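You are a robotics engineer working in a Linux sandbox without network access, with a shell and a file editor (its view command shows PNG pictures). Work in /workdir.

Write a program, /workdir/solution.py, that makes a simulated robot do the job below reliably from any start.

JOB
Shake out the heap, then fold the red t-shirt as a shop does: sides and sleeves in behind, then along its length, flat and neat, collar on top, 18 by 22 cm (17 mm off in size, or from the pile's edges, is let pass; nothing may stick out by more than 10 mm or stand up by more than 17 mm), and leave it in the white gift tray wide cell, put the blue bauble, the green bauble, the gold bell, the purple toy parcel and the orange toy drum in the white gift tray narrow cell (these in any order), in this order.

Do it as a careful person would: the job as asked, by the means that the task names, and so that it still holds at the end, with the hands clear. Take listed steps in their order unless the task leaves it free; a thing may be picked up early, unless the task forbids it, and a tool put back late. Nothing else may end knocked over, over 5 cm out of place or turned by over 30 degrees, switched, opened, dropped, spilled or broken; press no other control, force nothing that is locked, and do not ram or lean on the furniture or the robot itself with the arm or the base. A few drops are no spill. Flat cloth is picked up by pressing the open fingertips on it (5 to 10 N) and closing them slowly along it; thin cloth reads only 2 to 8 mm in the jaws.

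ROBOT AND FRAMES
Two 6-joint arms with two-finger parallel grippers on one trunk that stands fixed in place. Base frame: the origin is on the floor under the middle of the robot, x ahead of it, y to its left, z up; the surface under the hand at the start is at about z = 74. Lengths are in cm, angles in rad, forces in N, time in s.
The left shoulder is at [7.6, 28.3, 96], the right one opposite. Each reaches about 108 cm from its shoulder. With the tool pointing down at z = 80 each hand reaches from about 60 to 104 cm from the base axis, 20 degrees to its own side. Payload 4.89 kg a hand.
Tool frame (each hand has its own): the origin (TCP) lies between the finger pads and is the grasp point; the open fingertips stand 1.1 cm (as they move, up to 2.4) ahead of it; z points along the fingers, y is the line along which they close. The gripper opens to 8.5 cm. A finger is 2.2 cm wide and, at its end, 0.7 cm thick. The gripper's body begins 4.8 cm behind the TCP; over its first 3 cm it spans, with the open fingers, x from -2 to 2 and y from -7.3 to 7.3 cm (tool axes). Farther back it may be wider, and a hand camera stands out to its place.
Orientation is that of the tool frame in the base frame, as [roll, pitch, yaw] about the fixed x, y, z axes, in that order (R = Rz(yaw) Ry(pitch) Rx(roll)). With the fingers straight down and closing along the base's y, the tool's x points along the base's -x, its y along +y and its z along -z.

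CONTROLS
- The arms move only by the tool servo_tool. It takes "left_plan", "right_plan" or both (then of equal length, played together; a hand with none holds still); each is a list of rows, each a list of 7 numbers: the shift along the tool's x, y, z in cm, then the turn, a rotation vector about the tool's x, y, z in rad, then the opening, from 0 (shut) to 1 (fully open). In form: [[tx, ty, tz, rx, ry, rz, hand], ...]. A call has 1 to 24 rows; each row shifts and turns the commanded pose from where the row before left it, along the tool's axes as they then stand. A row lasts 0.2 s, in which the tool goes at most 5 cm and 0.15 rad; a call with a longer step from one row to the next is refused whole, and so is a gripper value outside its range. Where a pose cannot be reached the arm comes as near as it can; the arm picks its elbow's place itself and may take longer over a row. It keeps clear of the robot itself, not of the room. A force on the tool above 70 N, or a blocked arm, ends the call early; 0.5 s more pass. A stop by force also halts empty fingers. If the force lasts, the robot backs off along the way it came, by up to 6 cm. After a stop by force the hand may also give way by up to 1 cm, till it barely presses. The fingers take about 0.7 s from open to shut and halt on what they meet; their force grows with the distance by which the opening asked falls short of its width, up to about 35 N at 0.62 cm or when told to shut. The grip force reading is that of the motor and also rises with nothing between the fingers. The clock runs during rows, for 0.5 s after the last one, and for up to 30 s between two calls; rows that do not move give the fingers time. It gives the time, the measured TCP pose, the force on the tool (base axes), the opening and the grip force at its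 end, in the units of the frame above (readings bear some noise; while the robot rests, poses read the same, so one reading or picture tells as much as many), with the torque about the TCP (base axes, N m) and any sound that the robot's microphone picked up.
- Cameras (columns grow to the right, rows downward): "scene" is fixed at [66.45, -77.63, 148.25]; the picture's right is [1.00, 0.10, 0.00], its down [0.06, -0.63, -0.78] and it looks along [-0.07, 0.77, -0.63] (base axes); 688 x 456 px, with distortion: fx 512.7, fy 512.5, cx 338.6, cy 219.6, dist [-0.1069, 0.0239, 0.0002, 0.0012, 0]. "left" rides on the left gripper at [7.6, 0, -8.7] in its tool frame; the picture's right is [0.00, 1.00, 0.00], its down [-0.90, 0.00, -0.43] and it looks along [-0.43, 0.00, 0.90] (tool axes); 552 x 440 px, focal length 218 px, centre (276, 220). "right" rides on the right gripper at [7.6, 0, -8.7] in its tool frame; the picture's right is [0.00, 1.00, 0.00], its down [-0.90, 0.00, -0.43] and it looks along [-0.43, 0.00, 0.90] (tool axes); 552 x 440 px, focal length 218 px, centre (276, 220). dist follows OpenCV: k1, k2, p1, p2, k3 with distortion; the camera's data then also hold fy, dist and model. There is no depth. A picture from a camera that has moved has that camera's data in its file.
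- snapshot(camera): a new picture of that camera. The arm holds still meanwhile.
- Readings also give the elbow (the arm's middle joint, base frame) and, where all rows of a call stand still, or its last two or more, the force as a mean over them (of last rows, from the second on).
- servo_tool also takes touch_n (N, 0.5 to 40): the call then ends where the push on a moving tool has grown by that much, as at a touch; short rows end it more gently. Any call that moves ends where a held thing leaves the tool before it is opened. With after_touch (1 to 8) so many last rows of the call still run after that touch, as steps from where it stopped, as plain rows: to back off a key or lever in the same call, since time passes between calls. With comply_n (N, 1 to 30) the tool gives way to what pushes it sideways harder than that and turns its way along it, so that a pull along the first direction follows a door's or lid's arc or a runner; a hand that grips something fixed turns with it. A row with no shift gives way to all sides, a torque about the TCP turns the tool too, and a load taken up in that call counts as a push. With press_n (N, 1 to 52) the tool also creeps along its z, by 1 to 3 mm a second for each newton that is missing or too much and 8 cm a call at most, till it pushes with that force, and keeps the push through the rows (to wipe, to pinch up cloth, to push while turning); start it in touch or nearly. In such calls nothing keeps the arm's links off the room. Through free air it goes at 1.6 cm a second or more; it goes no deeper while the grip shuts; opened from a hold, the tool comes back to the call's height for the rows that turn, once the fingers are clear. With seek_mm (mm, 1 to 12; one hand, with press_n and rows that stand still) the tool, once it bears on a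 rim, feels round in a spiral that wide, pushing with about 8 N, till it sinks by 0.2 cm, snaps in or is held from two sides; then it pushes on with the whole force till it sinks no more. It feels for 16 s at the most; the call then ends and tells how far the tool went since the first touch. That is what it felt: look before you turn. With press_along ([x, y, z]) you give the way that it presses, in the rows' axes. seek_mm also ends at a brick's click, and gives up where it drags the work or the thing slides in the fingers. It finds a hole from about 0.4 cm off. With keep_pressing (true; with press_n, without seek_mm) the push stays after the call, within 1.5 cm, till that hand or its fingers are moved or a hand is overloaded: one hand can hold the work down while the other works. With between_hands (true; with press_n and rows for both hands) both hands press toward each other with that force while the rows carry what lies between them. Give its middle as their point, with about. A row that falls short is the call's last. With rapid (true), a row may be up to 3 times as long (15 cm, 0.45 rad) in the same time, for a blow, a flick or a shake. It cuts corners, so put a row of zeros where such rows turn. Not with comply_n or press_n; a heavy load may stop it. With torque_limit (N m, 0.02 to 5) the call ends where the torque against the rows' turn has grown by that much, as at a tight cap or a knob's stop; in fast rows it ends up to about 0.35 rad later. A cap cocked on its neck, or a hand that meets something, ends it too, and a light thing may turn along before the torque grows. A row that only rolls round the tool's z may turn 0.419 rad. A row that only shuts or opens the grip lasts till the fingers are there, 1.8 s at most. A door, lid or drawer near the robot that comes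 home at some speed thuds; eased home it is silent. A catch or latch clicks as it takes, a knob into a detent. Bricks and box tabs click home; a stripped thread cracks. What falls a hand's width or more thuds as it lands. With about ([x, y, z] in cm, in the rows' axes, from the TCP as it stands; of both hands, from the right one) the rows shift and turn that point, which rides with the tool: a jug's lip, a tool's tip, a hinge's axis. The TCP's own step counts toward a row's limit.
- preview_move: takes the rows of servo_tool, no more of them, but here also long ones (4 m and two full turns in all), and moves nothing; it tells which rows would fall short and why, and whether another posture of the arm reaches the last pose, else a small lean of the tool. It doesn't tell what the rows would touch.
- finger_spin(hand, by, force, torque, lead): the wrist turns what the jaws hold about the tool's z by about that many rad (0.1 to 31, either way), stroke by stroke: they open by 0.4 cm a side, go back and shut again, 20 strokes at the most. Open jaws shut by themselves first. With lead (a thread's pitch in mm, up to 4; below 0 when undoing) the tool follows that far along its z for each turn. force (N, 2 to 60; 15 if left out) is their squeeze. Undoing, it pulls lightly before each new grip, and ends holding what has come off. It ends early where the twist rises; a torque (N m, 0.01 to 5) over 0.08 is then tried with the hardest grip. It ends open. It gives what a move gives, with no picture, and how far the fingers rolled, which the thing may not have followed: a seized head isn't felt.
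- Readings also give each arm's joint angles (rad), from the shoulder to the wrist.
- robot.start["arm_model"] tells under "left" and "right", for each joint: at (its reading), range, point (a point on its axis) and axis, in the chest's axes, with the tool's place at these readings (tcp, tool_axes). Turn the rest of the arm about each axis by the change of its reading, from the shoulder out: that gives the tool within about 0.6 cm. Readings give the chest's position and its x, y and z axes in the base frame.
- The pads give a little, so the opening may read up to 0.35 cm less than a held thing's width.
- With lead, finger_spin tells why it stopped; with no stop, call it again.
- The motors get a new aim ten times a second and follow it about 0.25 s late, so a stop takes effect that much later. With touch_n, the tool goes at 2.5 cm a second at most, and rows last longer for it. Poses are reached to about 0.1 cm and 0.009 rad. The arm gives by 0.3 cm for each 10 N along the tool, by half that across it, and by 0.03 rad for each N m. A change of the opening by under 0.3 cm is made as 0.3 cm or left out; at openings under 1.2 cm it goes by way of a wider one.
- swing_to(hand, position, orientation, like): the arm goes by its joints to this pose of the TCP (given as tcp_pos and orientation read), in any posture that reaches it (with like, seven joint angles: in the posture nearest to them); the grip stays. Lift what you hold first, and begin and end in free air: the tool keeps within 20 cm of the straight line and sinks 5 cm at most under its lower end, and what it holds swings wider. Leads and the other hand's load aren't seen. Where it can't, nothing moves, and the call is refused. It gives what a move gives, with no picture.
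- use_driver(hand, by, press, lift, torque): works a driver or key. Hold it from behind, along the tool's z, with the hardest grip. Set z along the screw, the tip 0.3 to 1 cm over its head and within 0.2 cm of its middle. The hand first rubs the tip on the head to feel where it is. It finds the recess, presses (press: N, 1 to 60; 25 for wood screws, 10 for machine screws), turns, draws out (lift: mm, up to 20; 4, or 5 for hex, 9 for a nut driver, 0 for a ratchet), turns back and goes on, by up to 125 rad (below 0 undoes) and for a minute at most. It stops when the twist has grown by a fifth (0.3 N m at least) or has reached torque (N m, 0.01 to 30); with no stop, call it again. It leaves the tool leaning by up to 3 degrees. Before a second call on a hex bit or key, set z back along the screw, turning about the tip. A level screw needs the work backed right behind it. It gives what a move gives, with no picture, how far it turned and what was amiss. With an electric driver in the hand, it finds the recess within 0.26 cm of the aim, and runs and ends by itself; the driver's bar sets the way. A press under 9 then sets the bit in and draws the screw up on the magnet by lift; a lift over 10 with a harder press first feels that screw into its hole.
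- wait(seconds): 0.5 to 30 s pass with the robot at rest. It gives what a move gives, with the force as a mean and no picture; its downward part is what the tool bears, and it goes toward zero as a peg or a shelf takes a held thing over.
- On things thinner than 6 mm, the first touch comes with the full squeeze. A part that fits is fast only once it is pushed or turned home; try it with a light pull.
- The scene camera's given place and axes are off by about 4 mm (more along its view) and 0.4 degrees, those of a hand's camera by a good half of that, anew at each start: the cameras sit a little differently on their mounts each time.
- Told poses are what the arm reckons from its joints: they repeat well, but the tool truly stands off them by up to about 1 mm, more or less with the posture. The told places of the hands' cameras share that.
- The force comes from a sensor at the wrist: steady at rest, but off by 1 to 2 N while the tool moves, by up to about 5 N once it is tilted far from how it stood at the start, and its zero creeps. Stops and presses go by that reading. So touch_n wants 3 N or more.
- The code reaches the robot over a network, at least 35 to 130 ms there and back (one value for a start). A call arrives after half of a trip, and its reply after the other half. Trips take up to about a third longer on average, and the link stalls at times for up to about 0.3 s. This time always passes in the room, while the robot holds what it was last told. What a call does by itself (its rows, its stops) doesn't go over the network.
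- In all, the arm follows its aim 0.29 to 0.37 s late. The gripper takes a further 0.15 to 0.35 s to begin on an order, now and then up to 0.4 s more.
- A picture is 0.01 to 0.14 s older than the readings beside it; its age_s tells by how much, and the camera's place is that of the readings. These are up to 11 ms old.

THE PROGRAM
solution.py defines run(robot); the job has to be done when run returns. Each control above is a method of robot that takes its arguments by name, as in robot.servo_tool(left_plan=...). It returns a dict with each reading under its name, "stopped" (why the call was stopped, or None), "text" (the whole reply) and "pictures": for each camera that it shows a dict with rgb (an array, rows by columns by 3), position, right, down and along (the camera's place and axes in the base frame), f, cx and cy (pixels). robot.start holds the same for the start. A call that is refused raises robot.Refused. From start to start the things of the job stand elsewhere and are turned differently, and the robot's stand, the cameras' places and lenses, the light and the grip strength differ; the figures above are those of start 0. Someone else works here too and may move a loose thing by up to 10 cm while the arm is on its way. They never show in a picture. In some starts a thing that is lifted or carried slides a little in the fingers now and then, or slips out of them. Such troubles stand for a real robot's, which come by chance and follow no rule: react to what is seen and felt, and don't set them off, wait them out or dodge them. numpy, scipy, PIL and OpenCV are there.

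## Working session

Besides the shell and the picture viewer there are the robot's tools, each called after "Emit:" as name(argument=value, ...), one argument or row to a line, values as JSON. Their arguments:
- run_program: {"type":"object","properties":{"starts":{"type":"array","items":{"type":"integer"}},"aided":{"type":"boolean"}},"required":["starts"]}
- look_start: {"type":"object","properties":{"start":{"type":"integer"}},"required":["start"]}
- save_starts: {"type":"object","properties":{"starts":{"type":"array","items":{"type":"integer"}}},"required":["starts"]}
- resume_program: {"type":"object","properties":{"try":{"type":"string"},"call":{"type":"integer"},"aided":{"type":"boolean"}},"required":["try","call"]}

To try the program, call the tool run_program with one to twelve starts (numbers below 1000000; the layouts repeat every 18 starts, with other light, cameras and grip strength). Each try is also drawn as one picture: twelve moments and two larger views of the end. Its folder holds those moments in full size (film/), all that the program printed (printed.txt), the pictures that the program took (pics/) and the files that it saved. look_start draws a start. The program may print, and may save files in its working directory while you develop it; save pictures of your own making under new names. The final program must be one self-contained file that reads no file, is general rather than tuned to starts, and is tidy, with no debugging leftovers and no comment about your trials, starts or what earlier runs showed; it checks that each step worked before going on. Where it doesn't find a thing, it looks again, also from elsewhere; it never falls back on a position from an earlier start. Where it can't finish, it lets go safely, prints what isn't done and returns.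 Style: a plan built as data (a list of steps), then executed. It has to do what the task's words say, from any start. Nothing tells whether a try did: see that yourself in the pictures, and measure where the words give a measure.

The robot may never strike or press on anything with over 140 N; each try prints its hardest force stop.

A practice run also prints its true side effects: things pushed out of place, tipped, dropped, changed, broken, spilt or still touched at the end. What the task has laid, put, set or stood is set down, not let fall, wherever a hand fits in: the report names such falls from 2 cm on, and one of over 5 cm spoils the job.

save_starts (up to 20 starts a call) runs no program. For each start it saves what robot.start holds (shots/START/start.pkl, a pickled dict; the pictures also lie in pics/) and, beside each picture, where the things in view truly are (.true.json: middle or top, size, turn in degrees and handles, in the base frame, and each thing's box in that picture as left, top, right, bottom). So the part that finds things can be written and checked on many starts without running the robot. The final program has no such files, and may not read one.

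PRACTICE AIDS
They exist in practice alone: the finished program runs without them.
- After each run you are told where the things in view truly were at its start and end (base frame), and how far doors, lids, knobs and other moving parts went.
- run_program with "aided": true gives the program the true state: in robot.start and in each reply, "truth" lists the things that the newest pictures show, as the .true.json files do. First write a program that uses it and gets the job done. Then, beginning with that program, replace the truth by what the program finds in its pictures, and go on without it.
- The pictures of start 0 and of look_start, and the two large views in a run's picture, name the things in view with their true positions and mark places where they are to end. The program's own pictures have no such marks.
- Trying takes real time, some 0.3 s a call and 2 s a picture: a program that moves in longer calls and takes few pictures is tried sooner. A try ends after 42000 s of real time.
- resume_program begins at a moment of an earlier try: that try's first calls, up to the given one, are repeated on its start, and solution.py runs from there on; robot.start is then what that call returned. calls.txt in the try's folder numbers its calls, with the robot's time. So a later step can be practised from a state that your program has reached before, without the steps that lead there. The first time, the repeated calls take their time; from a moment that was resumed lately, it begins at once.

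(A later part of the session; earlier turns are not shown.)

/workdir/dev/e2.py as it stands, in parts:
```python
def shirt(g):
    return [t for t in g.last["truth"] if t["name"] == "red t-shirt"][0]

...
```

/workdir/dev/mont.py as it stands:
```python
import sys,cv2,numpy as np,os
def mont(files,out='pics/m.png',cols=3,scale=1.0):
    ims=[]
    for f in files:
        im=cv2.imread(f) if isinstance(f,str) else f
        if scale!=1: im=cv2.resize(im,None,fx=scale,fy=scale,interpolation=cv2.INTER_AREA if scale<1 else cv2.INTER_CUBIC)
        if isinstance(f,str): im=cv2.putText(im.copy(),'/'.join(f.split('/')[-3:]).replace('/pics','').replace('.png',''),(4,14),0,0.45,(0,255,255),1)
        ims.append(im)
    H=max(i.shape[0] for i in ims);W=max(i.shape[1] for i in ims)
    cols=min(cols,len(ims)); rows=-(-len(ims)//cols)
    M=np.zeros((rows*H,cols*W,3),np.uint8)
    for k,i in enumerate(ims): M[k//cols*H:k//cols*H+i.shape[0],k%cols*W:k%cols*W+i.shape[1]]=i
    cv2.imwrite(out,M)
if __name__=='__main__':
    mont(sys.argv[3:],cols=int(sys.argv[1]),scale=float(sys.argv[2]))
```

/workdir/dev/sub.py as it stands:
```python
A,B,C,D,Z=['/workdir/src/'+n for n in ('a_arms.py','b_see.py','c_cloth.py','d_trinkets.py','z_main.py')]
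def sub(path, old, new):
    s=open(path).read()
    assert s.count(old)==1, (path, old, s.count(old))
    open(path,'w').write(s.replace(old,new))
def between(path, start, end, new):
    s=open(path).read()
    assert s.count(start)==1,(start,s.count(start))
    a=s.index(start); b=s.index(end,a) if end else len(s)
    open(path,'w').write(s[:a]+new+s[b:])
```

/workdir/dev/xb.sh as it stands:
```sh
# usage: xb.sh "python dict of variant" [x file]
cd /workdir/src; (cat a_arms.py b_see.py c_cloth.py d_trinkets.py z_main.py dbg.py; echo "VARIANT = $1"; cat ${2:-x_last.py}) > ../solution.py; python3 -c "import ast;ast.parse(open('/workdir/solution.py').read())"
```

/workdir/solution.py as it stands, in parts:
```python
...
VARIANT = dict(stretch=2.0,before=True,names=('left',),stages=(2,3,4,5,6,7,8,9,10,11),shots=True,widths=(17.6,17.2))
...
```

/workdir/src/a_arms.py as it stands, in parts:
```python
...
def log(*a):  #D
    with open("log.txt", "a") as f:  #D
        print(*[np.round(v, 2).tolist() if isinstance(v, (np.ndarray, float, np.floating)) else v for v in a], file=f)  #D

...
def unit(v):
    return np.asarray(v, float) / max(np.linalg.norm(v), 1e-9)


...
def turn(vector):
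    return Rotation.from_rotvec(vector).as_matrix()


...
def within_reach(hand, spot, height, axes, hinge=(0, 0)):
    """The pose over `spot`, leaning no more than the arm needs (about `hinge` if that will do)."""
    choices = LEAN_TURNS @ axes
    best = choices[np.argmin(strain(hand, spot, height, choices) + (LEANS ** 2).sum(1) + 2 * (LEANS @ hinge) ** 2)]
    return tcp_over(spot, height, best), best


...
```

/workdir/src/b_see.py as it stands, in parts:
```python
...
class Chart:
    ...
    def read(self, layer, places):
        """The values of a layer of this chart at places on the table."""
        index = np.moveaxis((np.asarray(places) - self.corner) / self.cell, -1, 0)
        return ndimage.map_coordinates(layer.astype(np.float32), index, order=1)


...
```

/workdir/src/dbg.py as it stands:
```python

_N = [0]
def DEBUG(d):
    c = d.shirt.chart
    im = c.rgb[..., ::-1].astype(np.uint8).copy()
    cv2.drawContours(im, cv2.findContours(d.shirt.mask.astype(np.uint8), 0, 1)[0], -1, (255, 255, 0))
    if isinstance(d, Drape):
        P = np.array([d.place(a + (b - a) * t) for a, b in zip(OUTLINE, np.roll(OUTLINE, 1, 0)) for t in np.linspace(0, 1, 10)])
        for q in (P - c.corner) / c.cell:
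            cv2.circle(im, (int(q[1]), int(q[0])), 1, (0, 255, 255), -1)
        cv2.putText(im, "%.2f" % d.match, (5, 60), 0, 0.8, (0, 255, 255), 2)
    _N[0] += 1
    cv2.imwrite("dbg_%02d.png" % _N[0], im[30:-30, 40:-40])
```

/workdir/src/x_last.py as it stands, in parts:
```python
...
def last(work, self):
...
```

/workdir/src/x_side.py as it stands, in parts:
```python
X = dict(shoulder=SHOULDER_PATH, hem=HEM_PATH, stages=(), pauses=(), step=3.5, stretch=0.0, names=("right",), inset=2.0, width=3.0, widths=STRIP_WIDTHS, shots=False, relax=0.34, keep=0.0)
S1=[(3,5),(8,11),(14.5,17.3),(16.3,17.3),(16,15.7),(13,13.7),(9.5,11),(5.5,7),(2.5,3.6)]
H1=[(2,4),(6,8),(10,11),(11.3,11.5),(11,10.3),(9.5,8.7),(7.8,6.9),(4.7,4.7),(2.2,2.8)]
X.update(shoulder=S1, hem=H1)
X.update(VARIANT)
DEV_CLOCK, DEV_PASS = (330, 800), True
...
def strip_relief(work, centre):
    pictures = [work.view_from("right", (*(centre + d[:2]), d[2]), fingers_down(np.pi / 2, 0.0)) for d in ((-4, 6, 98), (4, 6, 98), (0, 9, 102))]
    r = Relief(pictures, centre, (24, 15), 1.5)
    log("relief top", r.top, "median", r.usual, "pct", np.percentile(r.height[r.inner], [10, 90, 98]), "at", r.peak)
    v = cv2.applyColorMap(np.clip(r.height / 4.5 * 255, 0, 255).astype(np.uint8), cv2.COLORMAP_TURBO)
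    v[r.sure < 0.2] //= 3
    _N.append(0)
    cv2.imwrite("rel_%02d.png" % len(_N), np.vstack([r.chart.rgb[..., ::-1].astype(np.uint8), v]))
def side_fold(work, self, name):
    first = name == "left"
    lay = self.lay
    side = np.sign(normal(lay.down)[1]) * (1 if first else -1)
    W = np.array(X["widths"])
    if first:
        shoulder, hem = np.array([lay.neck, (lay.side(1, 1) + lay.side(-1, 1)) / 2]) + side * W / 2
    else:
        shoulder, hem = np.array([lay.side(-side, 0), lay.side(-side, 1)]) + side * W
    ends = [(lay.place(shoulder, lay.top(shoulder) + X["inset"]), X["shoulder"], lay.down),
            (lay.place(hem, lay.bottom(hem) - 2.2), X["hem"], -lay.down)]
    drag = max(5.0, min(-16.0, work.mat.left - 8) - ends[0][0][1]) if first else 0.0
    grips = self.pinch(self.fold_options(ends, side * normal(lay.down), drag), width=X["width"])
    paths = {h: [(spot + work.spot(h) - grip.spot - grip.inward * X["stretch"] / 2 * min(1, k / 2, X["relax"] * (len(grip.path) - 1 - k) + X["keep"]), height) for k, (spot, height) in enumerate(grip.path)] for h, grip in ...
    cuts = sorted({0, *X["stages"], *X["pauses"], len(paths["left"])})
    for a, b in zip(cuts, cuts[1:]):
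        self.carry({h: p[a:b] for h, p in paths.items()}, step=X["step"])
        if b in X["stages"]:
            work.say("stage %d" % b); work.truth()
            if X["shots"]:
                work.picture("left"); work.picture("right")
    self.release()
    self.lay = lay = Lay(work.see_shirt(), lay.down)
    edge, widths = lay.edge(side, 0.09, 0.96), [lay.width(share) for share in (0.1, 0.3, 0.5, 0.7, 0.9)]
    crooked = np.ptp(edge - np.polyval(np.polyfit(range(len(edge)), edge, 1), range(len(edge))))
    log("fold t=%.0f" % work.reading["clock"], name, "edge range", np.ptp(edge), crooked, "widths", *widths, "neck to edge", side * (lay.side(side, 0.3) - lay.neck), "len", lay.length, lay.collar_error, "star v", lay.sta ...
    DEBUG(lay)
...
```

Emit:
resume_program(
  try="027_start14",
  call=44,
  aided=true,
)

```text
start 14: the program ran to its end; ended at 150 s after 67 calls; force stops 0; side effects: none; picture: runs/037_start14/film.png
truly, at the start (base frame, cm): white gift tray wide cell top [61.0, 18.6, 74.4], turned -90.0 degrees; red t-shirt middle [55.0, -24.2, 77.6], its own corners (two of the hem, then the upper outer ends) [[48.8, -24.6, 74.1], [54.0, -24.1, 74.1], [58.7, -33.8, 74.1], [50.5, -17.3, 74.1]], the middle of its top edge [61.6, -25.7, 75.0], 18% lying open; blue bauble middle [40.3, 13.4, 76.5], turned -95.0 degrees; white gift tray narrow cell top [61.0, 3.6, 74.4], turned -90.0 degrees; green bauble middle [39.8, 7.5, 76.5], turned -95.0 degrees; gold bell middle [40.8, 19.4, 75.9], turned -95.0 degrees; purple toy parcel middle [41.3, 25.4, 75.8], turned -89.0 degrees; orange toy drum middle [41.9, 31.4, 75.7], turned -95.0 degrees; trimmings card middle [40.8, 19.4, 74.4], turned -95.0 degrees; white gift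 tray middle [61.0, 15.5, 76.0], turned -90.0 degrees
truly, at the end (base frame, cm): white gift tray wide cell top [61.0, 18.6, 74.4], turned -90.0 degrees; red t-shirt middle [56.7, -27.2, 74.6], its own corners (two of the hem, then the upper outer ends) [[34.3, -20.0, 74.2], [34.9, -37.8, 74.2], [66.2, -47.5, 74.9], [69.0, -29.1, 74.1]], the middle of its top edge [76.2, -24.4, 74.2], 72% lying open; blue bauble middle [40.3, 13.4, 76.5], turned -95.0 degrees; white gift tray narrow cell top [61.0, 3.6, 74.4], turned -90.0 degrees; green bauble middle [39.8, 7.5, 76.5], turned -95.0 degrees; gold bell middle [40.8, 19.4, 75.9], turned -95.0 degrees; purple toy parcel middle [41.3, 25.4, 75.8], turned -89.0 degrees; orange toy drum middle [41.9, 31.4, 75.7], turned -95.0 degrees; white gift tray middle [61.0, 15.5, 76.0], turned -90.0 degrees; trimmings card middle [40.8, 19.4, 74.4], turned -95.0 degrees; checked tea towel middle [94.7, 7.1, 76.9], its own corners [[86.0, 17.5, 76.1], [93.7, 16.5, 74.1], [100.7, -3.5, 74.2], [88.9, 12.1, 80.3]], 16% lying open
The plan has run to its end.
```

```bash
cd /workdir; grep -v "^mat" runs/037_start14/log.txt | sed 's/open .*//' | cut -c1-170; python3 dev/mont.py 2 1.2 runs/037_start14/rel_*.png
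```

```text
     TRUE [[34.6, -14.4, 74.2], [35.7, -44.5, 74.2], [64.7, -49.9, 74.2], [66.7, -14.5, 74.1]] neck [76.2, -30.8, 74.2] top 77.2 
X {'stretch': 2.0, 'before': True, 'names': ('left',), 'stages': (2, 3, 4, 5, 6, 7, 8, 9, 10, 11), 'shots': True, 'widths': (17.6, 17.2)}
relief top 1.75 median 0.25 pct [0.1, 0.7, 1.0] at [37.01, -33.35]
   pinch t=121/642 l[37.3, -22.1, 76.8] F[-1, 0, 6] o=0.35 g=34 r[72.7, -21.6, 76.6] F[-2, 0, 7] o=0.32 g=34
   stage 2 t=122/671 l[36.9, -21.9, 80.1] F[0, 0, 1] o=0.35 g=33 r[73.2, -23.8, 81.0] F[-1, 0, 0] o=0.32 g=34
     TRUE [[34.3, -17.0, 74.1], [35.0, -42.0, 74.2], [64.7, -49.6, 74.8], [66.5, -15.1, 74.1]] neck [76.6, -29.0, 74.2] top 79.9 
   stage 3 t=124/713 l[36.2, -25.2, 84.0] F[2, -1, 1] o=0.35 g=34 r[73.7, -29.3, 87.0] F[-3, 1, 1] o=0.32 g=34
     TRUE [[34.8, -24.3, 75.4], [35.0, -42.0, 74.2], [64.7, -49.6, 74.8], [68.4, -20.8, 74.2]] neck [76.6, -30.8, 76.9] top 86.0 
   stage 4 t=126/751 l[36.5, -29.2, 87.0] F[2, 0, 2] o=0.35 g=34 r[73.8, -35.7, 93.3] F[-3, 2, 1] o=0.32 g=34
     TRUE [[35.7, -28.1, 78.8], [35.8, -42.0, 74.2], [64.8, -49.7, 74.7], [70.1, -31.0, 77.2]] neck [77.1, -35.9, 83.0] top 92.3 
   stage 5 t=127/780 l[36.4, -30.4, 87.6] F[2, 0, 2] o=0.35 g=34 r[73.8, -37.6, 93.3] F[-4, 2, 1] o=0.32 g=34
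     TRUE [[35.7, -29.4, 79.3], [35.8, -42.0, 74.2], [64.8, -49.7, 74.7], [69.9, -33.4, 77.1]] neck [77.0, -37.0, 82.9] top 92.3 
   stage 6 t=128/807 l[36.3, -30.2, 86.3] F[2, -1, 2] o=0.35 g=34 r[73.8, -37.4, 91.6] F[-4, 1, 1] o=0.32 g=34
     TRUE [[35.5, -29.3, 77.9], [35.8, -42.0, 74.2], [64.8, -49.7, 74.7], [69.7, -32.9, 75.6]] neck [77.1, -36.3, 81.3] top 90.6 
   stage 7 t=130/839 l[36.4, -28.6, 84.6] F[2, -1, 3] o=0.35 g=34 r[73.8, -34.2, 89.8] F[-3, 1, 1] o=0.32 g=34
     TRUE [[35.4, -27.8, 76.2], [35.8, -42.0, 74.2], [64.8, -49.6, 74.7], [69.5, -32.1, 74.3]] neck [77.1, -33.8, 79.5] top 88.8 
   stage 8 t=131/871 l[36.3, -27.2, 83.1] F[1, -1, 1] o=0.35 g=34 r[73.8, -30.9, 87.0] F[-2, 1, 2] o=0.32 g=34
     TRUE [[34.9, -26.4, 74.4], [35.8, -42.0, 74.2], [64.8, -49.6, 74.8], [69.2, -32.0, 74.1]] neck [77.1, -30.4, 76.8] top 86.0 
   stage 9 t=132/906 l[36.4, -24.4, 80.9] F[0, -1, 1] o=0.35 g=34 r[73.8, -26.6, 83.2] F[-2, 0, 1] o=0.32 g=34
     TRUE [[34.4, -25.6, 74.2], [35.8, -42.0, 74.2], [64.9, -49.6, 74.8], [69.2, -31.9, 74.1]] neck [76.9, -28.8, 74.2] top 82.1 
   stage 10 t=134/946 l[36.6, -22.2, 79.2] F[0, 0, 0] o=0.32 g=34 r[73.4, -23.1, 80.0] F[-1, 0, 1] o=0.32 g=34
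     TRUE [[34.2, -25.5, 74.2], [35.7, -42.0, 74.2], [64.9, -49.6, 74.9], [69.1, -31.9, 74.1]] neck [76.6, -28.4, 74.2] top 78.9 
   stage 11 t=135/980 l[36.9, -20.2, 78.0] F[-1, 0, 0] o=0.32 g=34 r[73.0, -20.2, 78.0] F[0, 0, 0] o=0.32 g=34
     TRUE [[34.0, -23.9, 74.2], [35.3, -41.8, 74.2], [64.9, -49.5, 74.9], [69.2, -31.9, 74.1]] neck [76.4, -28.0, 74.2] top 76.9 
     TRUE [[34.3, -20.0, 74.2], [34.9, -37.8, 74.2], [66.2, -47.5, 74.9], [69.0, -29.1, 74.1]] neck [76.2, -24.4, 74.2] top 76.4 
fold t=141 left edge range 0.9 0.94 widths 28.05 31.45 24.3 24.1 24.3 neck to edge 8.74 len 42.83 0.22 star v 10.79
relief top 2.2 median 0.25 pct [0.1, 1.3, 1.6] at [35.4, -22.74]
END t=150 []
```

View /workdir/pics/m.png

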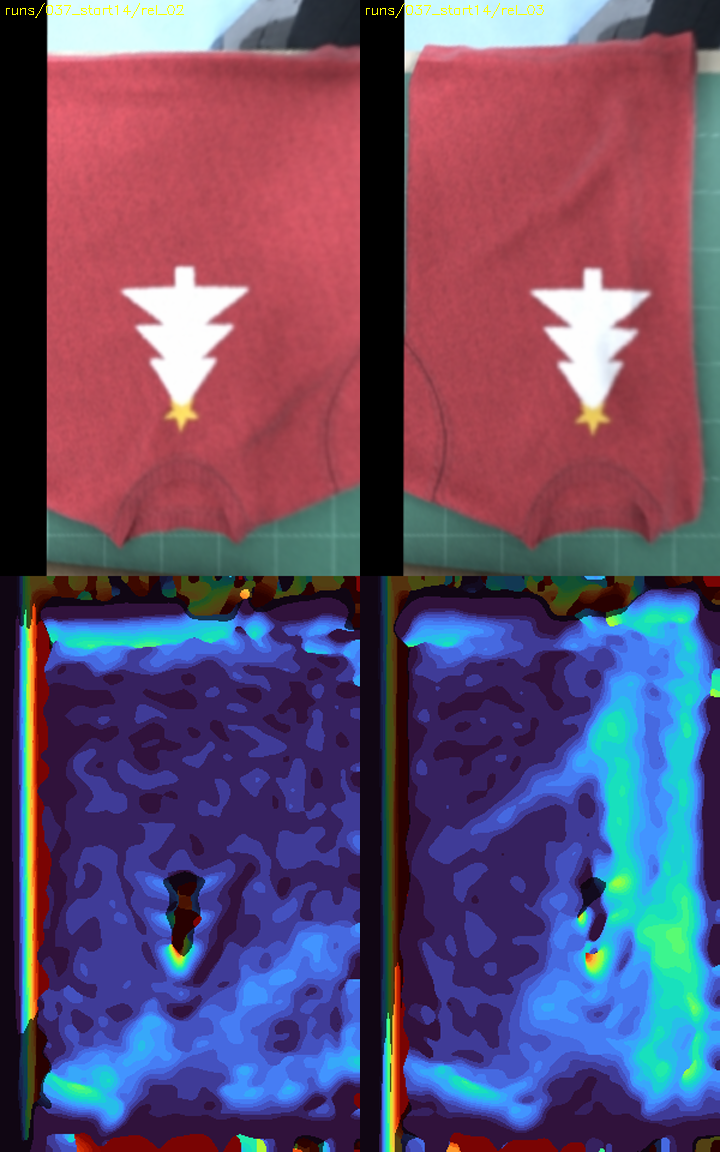

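```bash
cd /workdir; python3 - <<'EOF'
import sys; sys.path.insert(0,'dev')
from sub import *
P='/workdir/src/x_side.py'
sub(P,'''        side_fold(work, self, name)
    strip_relief(work, self.lay.shirt.centre)
''','''        side_fold(work, self, name)
        strip_relief(work, self.lay.shirt.centre + (0, 3 * (name == "left")))
''')
EOF
cat > dev/sl.sh <<'EOF'
cd /workdir; for r in "$@"; do for d in runs/${r}_*; do echo "== $d"; grep -h -B1 "^fold\|^pile" $d/log.txt | grep -v "^--" | sed 's/open .*//' | cut -c1-150;  grep -h "^relief\|TROUBLE" $d/log.txt | cut -c1-150; done; done
EOF
bash dev/xb.sh "dict(stretch=2.0,names=('left','right'),widths=(17.8,17.2),shoulder=SHOULDER_PATH,hem=HEM_PATH)" x_side.py
```

```text
(no output)
```

Emit:
resume_program(
  try="027_start14",
  call=44,
  aided=true,
)

```text
start 14: the program ran to its end; ended at 166 s after 37 calls; force stops 0; side effects: none; picture: runs/038_start14/film.png
truly, at the start (base frame, cm): white gift tray wide cell top [61.0, 18.6, 74.4], turned -90.0 degrees; red t-shirt middle [55.0, -24.2, 77.6], its own corners (two of the hem, then the upper outer ends) [[48.8, -24.6, 74.1], [54.0, -24.1, 74.1], [58.7, -33.8, 74.1], [50.5, -17.3, 74.1]], the middle of its top edge [61.6, -25.7, 75.0], 18% lying open; blue bauble middle [40.3, 13.4, 76.5], turned -95.0 degrees; white gift tray narrow cell top [61.0, 3.6, 74.4], turned -90.0 degrees; green bauble middle [39.8, 7.5, 76.5], turned -95.0 degrees; gold bell middle [40.8, 19.4, 75.9], turned -95.0 degrees; purple toy parcel middle [41.3, 25.4, 75.8], turned -89.0 degrees; orange toy drum middle [41.9, 31.4, 75.7], turned -95.0 degrees; trimmings card middle [40.8, 19.4, 74.4], turned -95.0 degrees; white gift tray middle [61.0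, 15.5, 76.0], turned -90.0 degrees
truly, at the end (base frame, cm): white gift tray wide cell top [61.0, 18.6, 74.4], turned -90.0 degrees; red t-shirt middle [57.7, -24.1, 75.0], its own corners (two of the hem, then the upper outer ends) [[35.7, -23.6, 74.2], [36.7, -27.9, 74.3], [68.4, -19.4, 74.5], [68.7, -30.1, 74.1]], the middle of its top edge [76.6, -25.3, 74.2], 49% lying open; blue bauble middle [40.3, 13.4, 76.5], turned -95.0 degrees; white gift tray narrow cell top [61.0, 3.6, 74.4], turned -90.0 degrees; green bauble middle [39.8, 7.5, 76.5], turned -95.0 degrees; gold bell middle [40.8, 19.4, 75.9], turned -95.0 degrees; purple toy parcel middle [41.3, 25.4, 75.8], turned -89.0 degrees; orange toy drum middle [41.9, 31.4, 75.7], turned -95.0 degrees; white gift tray middle [61.0, 15.5, 76.0], turned -90.0 degrees; trimmings card middle [40.8, 19.4, 74.4], turned -95.0 degrees; checked tea towel middle [94.7, 7.1, 76.9], its own corners [[86.0, 17.5, 76.1], [93.7, 16.5, 74.1], [100.7, -3.5, 74.2], [88.9, 12.1, 80.3]], 16% lying open
The plan has run to its end.
```

```bash
cd /workdir; bash dev/sl.sh 038; python3 dev/mont.py 2 1.0 runs/038_start14/rel_*.png
```

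```text
== runs/038_start14
     TRUE [[34.1, -22.5, 74.1], [34.8, -37.7, 74.2], [65.9, -47.5, 74.9], [68.5, -29.3, 74.1]] neck [76.3, -24.7, 74.2] top 76.4 
fold t=126 left edge range 1.2 0.94 widths 27.95 31.15 23.9 23.9 23.9 neck to edge 8.33 len 42.99 0.21 star v 10.79
     TRUE [[35.7, -23.6, 74.2], [36.7, -27.9, 74.3], [68.4, -19.4, 74.5], [68.7, -30.1, 74.1]] neck [76.6, -25.3, 74.2] top 77.5 
fold t=158 right edge range 0.7 0.6 widths 18.1 17.5 16.9 16.9 17.1 neck to edge 8.74 len 42.39 0.08 star v 10.77
relief top 1.6 median 0.1 pct [-0.2, 1.15, 1.45] at [35.28, -16.88]
relief top 3.1 median 1.3 pct [0.4, 2.65, 2.95] at [44.43, -23.28]
```

View /workdir/pics/m.png

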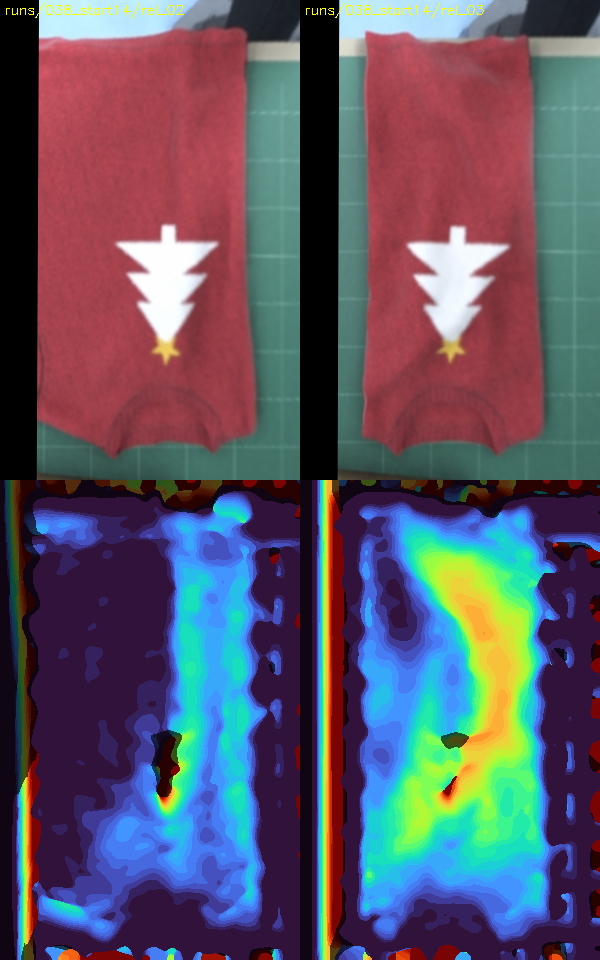

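```bash
cd /workdir; python3 - <<'EOF'
import sys; sys.path.insert(0,'dev')
from sub import *
P='/workdir/src/x_side.py'
sub(P,'if first else 0.0','if first else X.get("drag", 0.0)')
sub(P,'X.update(shoulder=S1','H2=[(2,4),(6,8),(10,10.5),(11.3,10.5),(11.3,8.6),(10.6,7.2),(9.5,6.0),(5.3,4.8),(2.5,3)]\nS2=[(3,5),(8,11),(14.5,17),(16.3,17),(16.3,14.8),(13,13),(10,10.3),(5.5,6.3),(2.5,3.3)]\nX.update(shoulder=S1')
s=open(P).read(); a=s.index('X.update(VARIANT)'); open(P,'w').write(s)
B='/workdir/dev/xb.sh'
EOF
cat > dev/xb.sh <<'EOF'
# usage: xb.sh "python dict of variant" [x file]
cd /workdir/src; (cat a_arms.py b_see.py c_cloth.py d_trinkets.py z_main.py dbg.py; sed "s/^X.update(VARIANT)/VARIANT = $1; X.update(VARIANT)/" ${2:-x_last.py}) > ../solution.py; python3 -c "import ast;ast.parse(open('/workdir/solution.py').read())"
EOF
bash dev/xb.sh "dict(stretch=2.0,widths=(17.3,16.8),shoulder=S2,hem=H2,drag=3.0)" x_side.py; grep -n -B6 "^VARIANT" solution.py | cut -c1-150
```

```text
1277-X = dict(shoulder=SHOULDER_PATH, hem=HEM_PATH, stages=(), pauses=(), step=3.5, stretch=0.0, names=("right",), inset=2.0, width=3.0, widths=STRIP_
1278-S1=[(3,5),(8,11),(14.5,17.3),(16.3,17.3),(16,15.7),(13,13.7),(9.5,11),(5.5,7),(2.5,3.6)]
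1279-H1=[(2,4),(6,8),(10,11),(11.3,11.5),(11,10.3),(9.5,8.7),(7.8,6.9),(4.7,4.7),(2.2,2.8)]
1280-H2=[(2,4),(6,8),(10,10.5),(11.3,10.5),(11.3,8.6),(10.6,7.2),(9.5,6.0),(5.3,4.8),(2.5,3)]
1281-S2=[(3,5),(8,11),(14.5,17),(16.3,17),(16.3,14.8),(13,13),(10,10.3),(5.5,6.3),(2.5,3.3)]
1282-X.update(shoulder=S1, hem=H1)
1283:VARIANT = dict(stretch=2.0,widths=(17.3,16.8),shoulder=S2,hem=H2,drag=3.0); X.update(VARIANT)
```

Emit:
resume_program(
  try="027_start14",
  call=53,
  aided=true,
)

```text
start 14: the program ran to its end; ended at 159 s after 21 calls; force stops 0; side effects: none; picture: runs/039_start14/film.png
truly, at the start (base frame, cm): white gift tray wide cell top [61.0, 18.6, 74.4], turned -90.0 degrees; red t-shirt middle [55.0, -24.2, 77.6], its own corners (two of the hem, then the upper outer ends) [[48.8, -24.6, 74.1], [54.0, -24.1, 74.1], [58.7, -33.8, 74.1], [50.5, -17.3, 74.1]], the middle of its top edge [61.6, -25.7, 75.0], 18% lying open; blue bauble middle [40.3, 13.4, 76.5], turned -95.0 degrees; white gift tray narrow cell top [61.0, 3.6, 74.4], turned -90.0 degrees; green bauble middle [39.8, 7.5, 76.5], turned -95.0 degrees; gold bell middle [40.8, 19.4, 75.9], turned -95.0 degrees; purple toy parcel middle [41.3, 25.4, 75.8], turned -89.0 degrees; orange toy drum middle [41.9, 31.4, 75.7], turned -95.0 degrees; trimmings card middle [40.8, 19.4, 74.4], turned -95.0 degrees; white gift tray middle [61.0, 15.5, 76.0], turned -90.0 degrees
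truly, at the end (base frame, cm): white gift tray wide cell top [61.0, 18.6, 74.4], turned -90.0 degrees; red t-shirt middle [57.2, -26.9, 74.9], its own corners (two of the hem, then the upper outer ends) [[34.4, -23.1, 74.2], [35.4, -33.4, 74.3], [68.9, -25.2, 75.5], [68.0, -25.0, 74.1]], the middle of its top edge [76.2, -27.9, 74.2], 51% lying open; blue bauble middle [40.3, 13.4, 76.5], turned -95.0 degrees; white gift tray narrow cell top [61.0, 3.6, 74.4], turned -90.0 degrees; green bauble middle [39.8, 7.5, 76.5], turned -95.0 degrees; gold bell middle [40.8, 19.4, 75.9], turned -95.0 degrees; purple toy parcel middle [41.3, 25.4, 75.8], turned -89.0 degrees; orange toy drum middle [41.9, 31.4, 75.7], turned -95.0 degrees; white gift tray middle [61.0, 15.5, 76.0], turned -90.0 degrees; trimmings card middle [40.8, 19.4, 74.4], turned -95.0 degrees; checked tea towel middle [94.7, 7.1, 76.9], its own corners [[86.0, 17.5, 76.1], [93.7, 16.5, 74.1], [100.7, -3.5, 74.2], [88.9, 12.1, 80.3]], 16% lying open
The plan has run to its end.
```

```bash
cd /workdir; bash dev/sl.sh 039; python3 dev/mont.py 2 1.0 runs/039_start14/rel_*.png
```

```text
== runs/039_start14
     TRUE [[34.4, -23.1, 74.2], [35.4, -33.4, 74.3], [68.9, -25.2, 75.5], [68.0, -25.0, 74.1]] neck [76.2, -27.9, 74.2] top 77.1 
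fold t=151 right edge range 1.4 0.93 widths 18.1 17.7 17.9 18.1 18.7 neck to edge 8.42 len 42.89 0.12 star v 10.28
relief top 2.95 median 1.0 pct [0.25, 1.9, 2.65] at [67.76, -25.67]
```

View /workdir/pics/m.png

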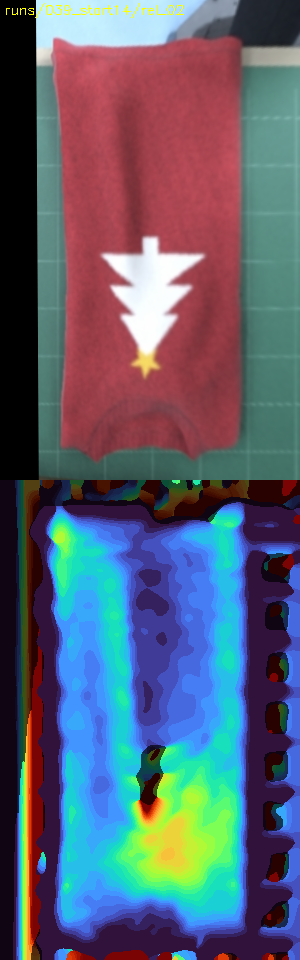

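```bash
cd /workdir; python3 - <<'EOF'
import sys; sys.path.insert(0,'dev')
from sub import *
P='/workdir/src/x_side.py'
sub(P,'def side_fold(work, self, name):\n','''LEAN = [None]
def along(paths, grasp):
    ways = {h: [] for h in paths}
    for points in zip(*paths.values()):
        hinge = unit(np.subtract(points[0][0], points[-1][0]))
        for h, (spot, height) in zip(paths, points):
            splay = LEAN[0][h == "right"] * min(1, height / X.get("full", 9))
            ways[h].append(within_reach(h, spot, height, turn([splay, 0, 0]) @ grasp[h], hinge))
    return ways
def side_fold(work, self, name):
    LEAN[0] = X.get("lean_" + name, (-0.6, 0.6))
    self.along = along
''')
EOF
bash dev/xb.sh "dict(stretch=2.0,widths=(16.8,16.0),shoulder=S2,hem=H2,drag=3.0,lean_right=(0.3,0.8),full=7)" x_side.py
```

```text
(no output)
```

Emit:
resume_program(
  try="027_start14",
  call=53,
  aided=true,
)

```text
start 14: the program ran to its end; ended at 162 s after 22 calls; force stops 0; side effects: none; picture: runs/040_start14/film.png
truly, at the start (base frame, cm): white gift tray wide cell top [61.0, 18.6, 74.4], turned -90.0 degrees; red t-shirt middle [55.0, -24.2, 77.6], its own corners (two of the hem, then the upper outer ends) [[48.8, -24.6, 74.1], [54.0, -24.1, 74.1], [58.7, -33.8, 74.1], [50.5, -17.3, 74.1]], the middle of its top edge [61.6, -25.7, 75.0], 18% lying open; blue bauble middle [40.3, 13.4, 76.5], turned -95.0 degrees; white gift tray narrow cell top [61.0, 3.6, 74.4], turned -90.0 degrees; green bauble middle [39.8, 7.5, 76.5], turned -95.0 degrees; gold bell middle [40.8, 19.4, 75.9], turned -95.0 degrees; purple toy parcel middle [41.3, 25.4, 75.8], turned -89.0 degrees; orange toy drum middle [41.9, 31.4, 75.7], turned -95.0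 degrees; trimmings card middle [40.8, 19.4, 74.4], turned -95.0 degrees; white gift tray middle [61.0, 15.5, 76.0], turned -90.0 degrees
truly, at the end (base frame, cm): white gift tray wide cell top [61.0, 18.6, 74.4], turned -90.0 degrees; red t-shirt middle [57.5, -26.4, 75.1], its own corners (two of the hem, then the upper outer ends) [[34.8, -24.8, 74.2], [35.6, -28.3, 74.2], [69.1, -24.3, 76.3], [68.3, -26.1, 74.1]], the middle of its top edge [76.4, -28.3, 74.2], 47% lying open; blue bauble middle [40.3, 13.4, 76.5], turned -95.0 degrees; white gift tray narrow cell top [61.0, 3.6, 74.4], turned -90.0 degrees; green bauble middle [39.8, 7.5, 76.5], turned -95.0 degrees; gold bell middle [40.8, 19.4, 75.9], turned -95.0 degrees; purple toy parcel middle [41.3, 25.4, 75.8], turned -89.0 degrees; orange toy drum middle [41.9, 31.4, 75.7], turned -95.0 degrees; white gift tray middle [61.0, 15.5, 76.0], turned -90.0 degrees; trimmings card middle [40.8, 19.4, 74.4], turned -95.0 degrees; checked tea towel middle [94.7, 7.1, 76.9], its own corners [[86.0, 17.5, 76.1], [93.7, 16.5, 74.1], [100.7, -3.5, 74.2], [88.9, 12.1, 80.3]], 16% lying open
The plan has run to its end.
```

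```bash
cd /workdir; bash dev/sl.sh 040; grep PREV runs/040*/log.txt; python3 dev/mont.py 2 1.0 runs/040_start14/rel_*.png
```

```text
== runs/040_start14
     TRUE [[34.8, -24.8, 74.2], [35.6, -28.3, 74.2], [69.1, -24.3, 76.3], [68.3, -26.1, 74.1]] neck [76.4, -28.3, 74.2] top 77.6 
fold t=151 right edge range 1.0 0.66 widths 17.4 16.7 16.5 16.3 16.5 neck to edge 7.75 len 42.76 0.06 star v 10.33
relief top 3.55 median 1.9 pct [0.85, 2.65, 3.4] at [63.87, -24.17]
```

View /workdir/pics/m.png

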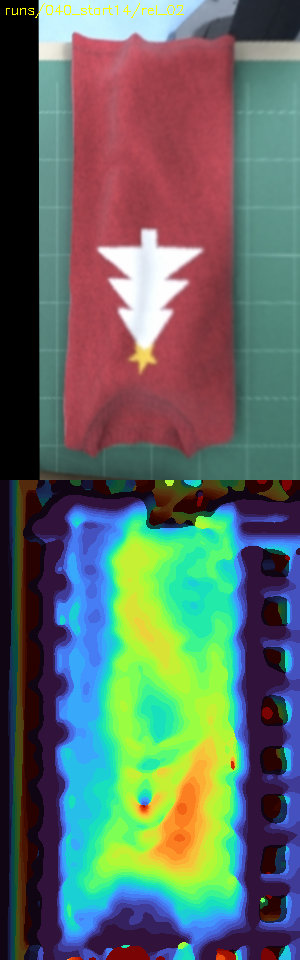

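```bash
cd /workdir; ls runs | tail -3; cut -c1-200 runs/040_start14/log.txt
```

```text
038_start14
039_start14
040_start14
mat 34.2 78.2 -60.8 -3.6 False
     TRUE [[34.1, -22.3, 74.1], [35.3, -37.8, 74.2], [66.4, -47.4, 74.9], [68.1, -24.6, 74.1]] neck [76.3, -24.7, 74.2] top 76.5 open 0.72 corners [[34.9, -38.7, 74.5], [66.5, -47.9, 74.3], [74.8, -15
X {'stretch': 2.0, 'widths': (16.8, 16.0), 'shoulder': [(3, 5), (8, 11), (14.5, 17), (16.3, 17), (16.3, 14.8), (13, 13), (10, 10.3), (5.5, 6.3), (2.5, 3.3)], 'hem': [(2, 4), (6, 8), (10, 10.5), (11.3,
   pinch t=139/75 l[36.5, -32.2, 77.0] F[-2, 1, 6] o=0.28 g=4 r[73.9, -32.2, 76.6] F[0, 1, 4] o=0.38 g=12
     TRUE [[34.8, -24.8, 74.2], [35.6, -28.3, 74.2], [69.1, -24.3, 76.3], [68.3, -26.1, 74.1]] neck [76.4, -28.3, 74.2] top 77.6 open 0.47 corners [[34.4, -35.2, 74.2], [76.2, -35.8, 75.3], [75.6, -18
fold t=151 right edge range 1.0 0.66 widths 17.4 16.7 16.5 16.3 16.5 neck to edge 7.75 len 42.76 0.06 star v 10.33
relief top 3.55 median 1.9 pct [0.85, 2.65, 3.4] at [63.87, -24.17]
END t=162 []
```

```bash
cd /workdir; cat > dev/tab.py <<'EOF'
import sys,glob,re,numpy as np
rows=[]
for d in sorted(sum([glob.glob('/workdir/runs/'+g) for g in sys.argv[1:]],[]),key=lambda d:(d.split('/')[-1][:3],int(d.split('start')[1]))):
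    try: L=open(d+'/log.txt').read().split('\n')
    except: continue
    strip=None; last=None
    for i,l in enumerate(L):
        if 'TRUE' in l: last=l
        top=lambda s:float(s.split('top')[1].split()[0])-74 if s else np.nan
        if l.startswith('fold') and 'right' in l: strip=(l.split('widths')[1].split('neck')[0],top(last))
        if l.startswith('pile') and strip:
            rel=[x for x in L[i:i+6] if x.startswith('relief')]
            try:
                c=np.array(eval(last.split('TRUE')[1].split('neck')[0])); n=np.array(eval(last.split('neck')[1].split('top')[0]))
                s=np.sign(n[0]-c[2:,0].mean()); hem='hem %+.1f %+.1f y %+.1f %+.1f'%(*(s*(c[:2,0]-n[0])),*(c[:2,1]-n[1]))
            except: hem=''
            print(d.split('/')[-1].replace('start','').ljust(7),'strip',strip[0],'top %.1f'%strip[1],'| pile',re.sub(r't=\d+ ','',l[5:]).split('star')[0],'top %.1f'%top(last),hem,(' med '+rel[0].split('median')[1].split()[0]) if rel else '')
EOF
python3 dev/tab.py '01*' '02*'
```

```text
026_1   strip  17.7 17.5 18.0 18.1 17.9  top 3.2 | pile len 22.4 width 20.8 widths 17.3 18.4 19.7 20.5 20.05  top 4.2 hem +2.4 +0.6 y +6.8 -2.7 
026_3   strip  18.1 18.3 18.3 18.5 18.6  top 2.8 | pile len 23.1 width 22.27 widths 20.75 21.3 20.9 21.7 21.9  top 3.7 hem +2.6 +1.4 y +5.6 -11.7 
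026_5   strip  16.7 16.7 16.7 17.1 18.6  top 3.2 | pile len 22.2 width 19.63 widths 16.7 17.7 18.7 19.6 19.4  top 4.3 hem +2.1 +0.0 y +3.2 -5.3 
026_10  strip  17.1 16.5 16.9 17.3 17.3  top 3.5 | pile len 21.8 width 18.96 widths 16.2 17.7 18.2 18.8 18.05  top 5.6 hem -1.0 -1.1 y +2.1 -9.1 
026_11  strip  16.7 16.5 16.6 16.7 17.25  top 3.3 | pile len 22.4 width 18.55 widths 16.5 17.2 18.1 18.2 17.9  top 4.1 hem +2.7 +0.8 y +5.0 -5.3 
026_14  strip  16.7 15.9 16.2 16.5 17.6  top 3.4 | pile len 21.1 width 18.0 widths 15.1 16.0 17.0 17.55 17.85  top 4.6 hem +1.6 +0.9 y +6.1 -4.0 
026_15  strip  17.2 16.6 16.6 17.0 17.7  top 3.5 | pile len 21.5 width 20.67 widths 16.35 16.9 18.2 20.1 20.6  top 4.2 hem +0.8 -0.4 y +8.6 -4.2 
026_16  strip  17.8 16.8 15.8 15.7 18.35  top 3.6 | pile len 22.2 width 18.28 widths 16.1 17.0 17.9 18.3 17.4  top 4.7 hem +2.7 +1.2 y +5.1 -3.4 
027_0   strip  16.9 16.1 15.7 16.1 16.5  top 3.5 | pile len 21.9 width 17.26 widths 16.0 16.4 16.9 17.1 16.9  top 5.2 hem +1.9 +0.2 y +2.2 -3.7 
027_2   strip  16.6 16.2 15.8 16.1 16.8  top 3.3 | pile len 21.1 width 17.99 widths 15.8 16.2 16.7 17.8 17.45  top 5.3 hem +1.4 -2.0 y +1.8 -4.2 
027_4   strip  16.35 15.1 15.15 15.7 16.3  top 4.0 | pile len 21.0 width 18.2 widths 18.3 17.7 16.6 16.3 15.65  top 5.3 hem -2.5 +1.4 y -1.6 +5.5 
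027_6   strip  17.3 16.7 16.1 16.3 16.1  top 3.0 | pile len 22.6 width 16.8 widths 16.1 16.3 16.7 16.7 16.8  top 4.9 hem -1.4 -0.5 y +1.8 -0.3 
027_7   strip  15.9 15.7 15.3 15.7 16.1  top 3.5 | pile len 22.1 width 16.73 widths 15.5 15.7 16.0 16.5 16.1  top 5.8 hem +3.5 -1.4 y +2.0 -3.2 
027_8   strip  16.3 15.7 15.9 16.3 16.7  top 3.1 | pile len 22.3 width 19.34 widths 14.75 15.5 16.7 19.0 18.75  top 4.4 hem +0.3 -3.3 y +6.7 -2.4 
027_9   strip  16.5 16.7 16.7 16.9 16.5  top 3.2 | pile len 22.1 width 17.2 widths 16.2 16.4 16.75 16.9 16.7  top 4.7 hem +0.6 -0.7 y +2.9 -2.4 
027_12  strip  16.2 15.65 15.3 15.7 16.3  top 2.9 | pile len 22.2 width 17.94 widths 15.2 15.8 16.6 17.2 17.8  top 4.6 hem +1.8 -2.0 y +1.0 -6.6 
027_13  strip  17.3 16.25 15.1 15.7 16.45  top 4.5 | pile len 23.3 width 16.4 widths 14.2 15.1 15.7 16.3 16.4  top 5.4 hem -2.2 -4.3 y -0.3 -3.8 
027_14  strip  17.3 16.2 15.9 16.2 16.5  top 3.2 | pile len 21.7 width 18.4 widths 15.3 16.0 17.25 18.1 18.5  top 4.6 hem -0.8 -0.2 y +2.0 -3.2 
027_16  strip  17.2 16.7 16.35 16.2 16.5  top 2.4 | pile len 22.0 width 18.6 widths 15.9 16.7 17.4 18.1 18.1  top 4.8 hem +0.1 +0.2 y +0.3 -1.7 
027_17  strip  17.6 17.0 16.7 16.5 16.2  top 2.8 | pile len 21.4 width 18.67 widths 15.9 17.1 17.9 18.4 18.0  top 5.1 hem -1.8 -1.2 y +5.7 +0.5 
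```

```bash
cd /workdir; cat dev/piles.py; python3 dev/piles.py '026_*' 1 2.4
```

```text
# usage: piles.py 'glob' [index from the end] [scale]
import sys,cv2,numpy as np,glob,re
sys.path.insert(0,'/workdir/dev')
from mont import mont
k=int(sys.argv[2]) if len(sys.argv)>2 else 1; sc=float(sys.argv[3]) if len(sys.argv)>3 else 1.5
ims=[]
for d in sorted(glob.glob('/workdir/runs/'+sys.argv[1]),key=lambda d:(d.split('/')[-1][:3],int(d.split('start')[1]))):
    fs=sorted(glob.glob(d+'/dbg_*.png'))
    if len(fs)<k: continue
    im=cv2.imread(fs[-k])
    if im.shape[0]>250: im=im[10:-10,70:-70]
    im=cv2.resize(im,None,fx=sc,fy=sc,interpolation=cv2.INTER_CUBIC)
    top=re.findall(r'top (\S+)',open(d+'/log.txt').read())
    cv2.putText(im,d.split('/')[-1].replace('start','')+' '+(top[-k] if top else ''),(5,15),0,0.5,(0,255,255)); ims.append(im)
mont(ims,out='/workdir/pics/m.png',cols=6)
```

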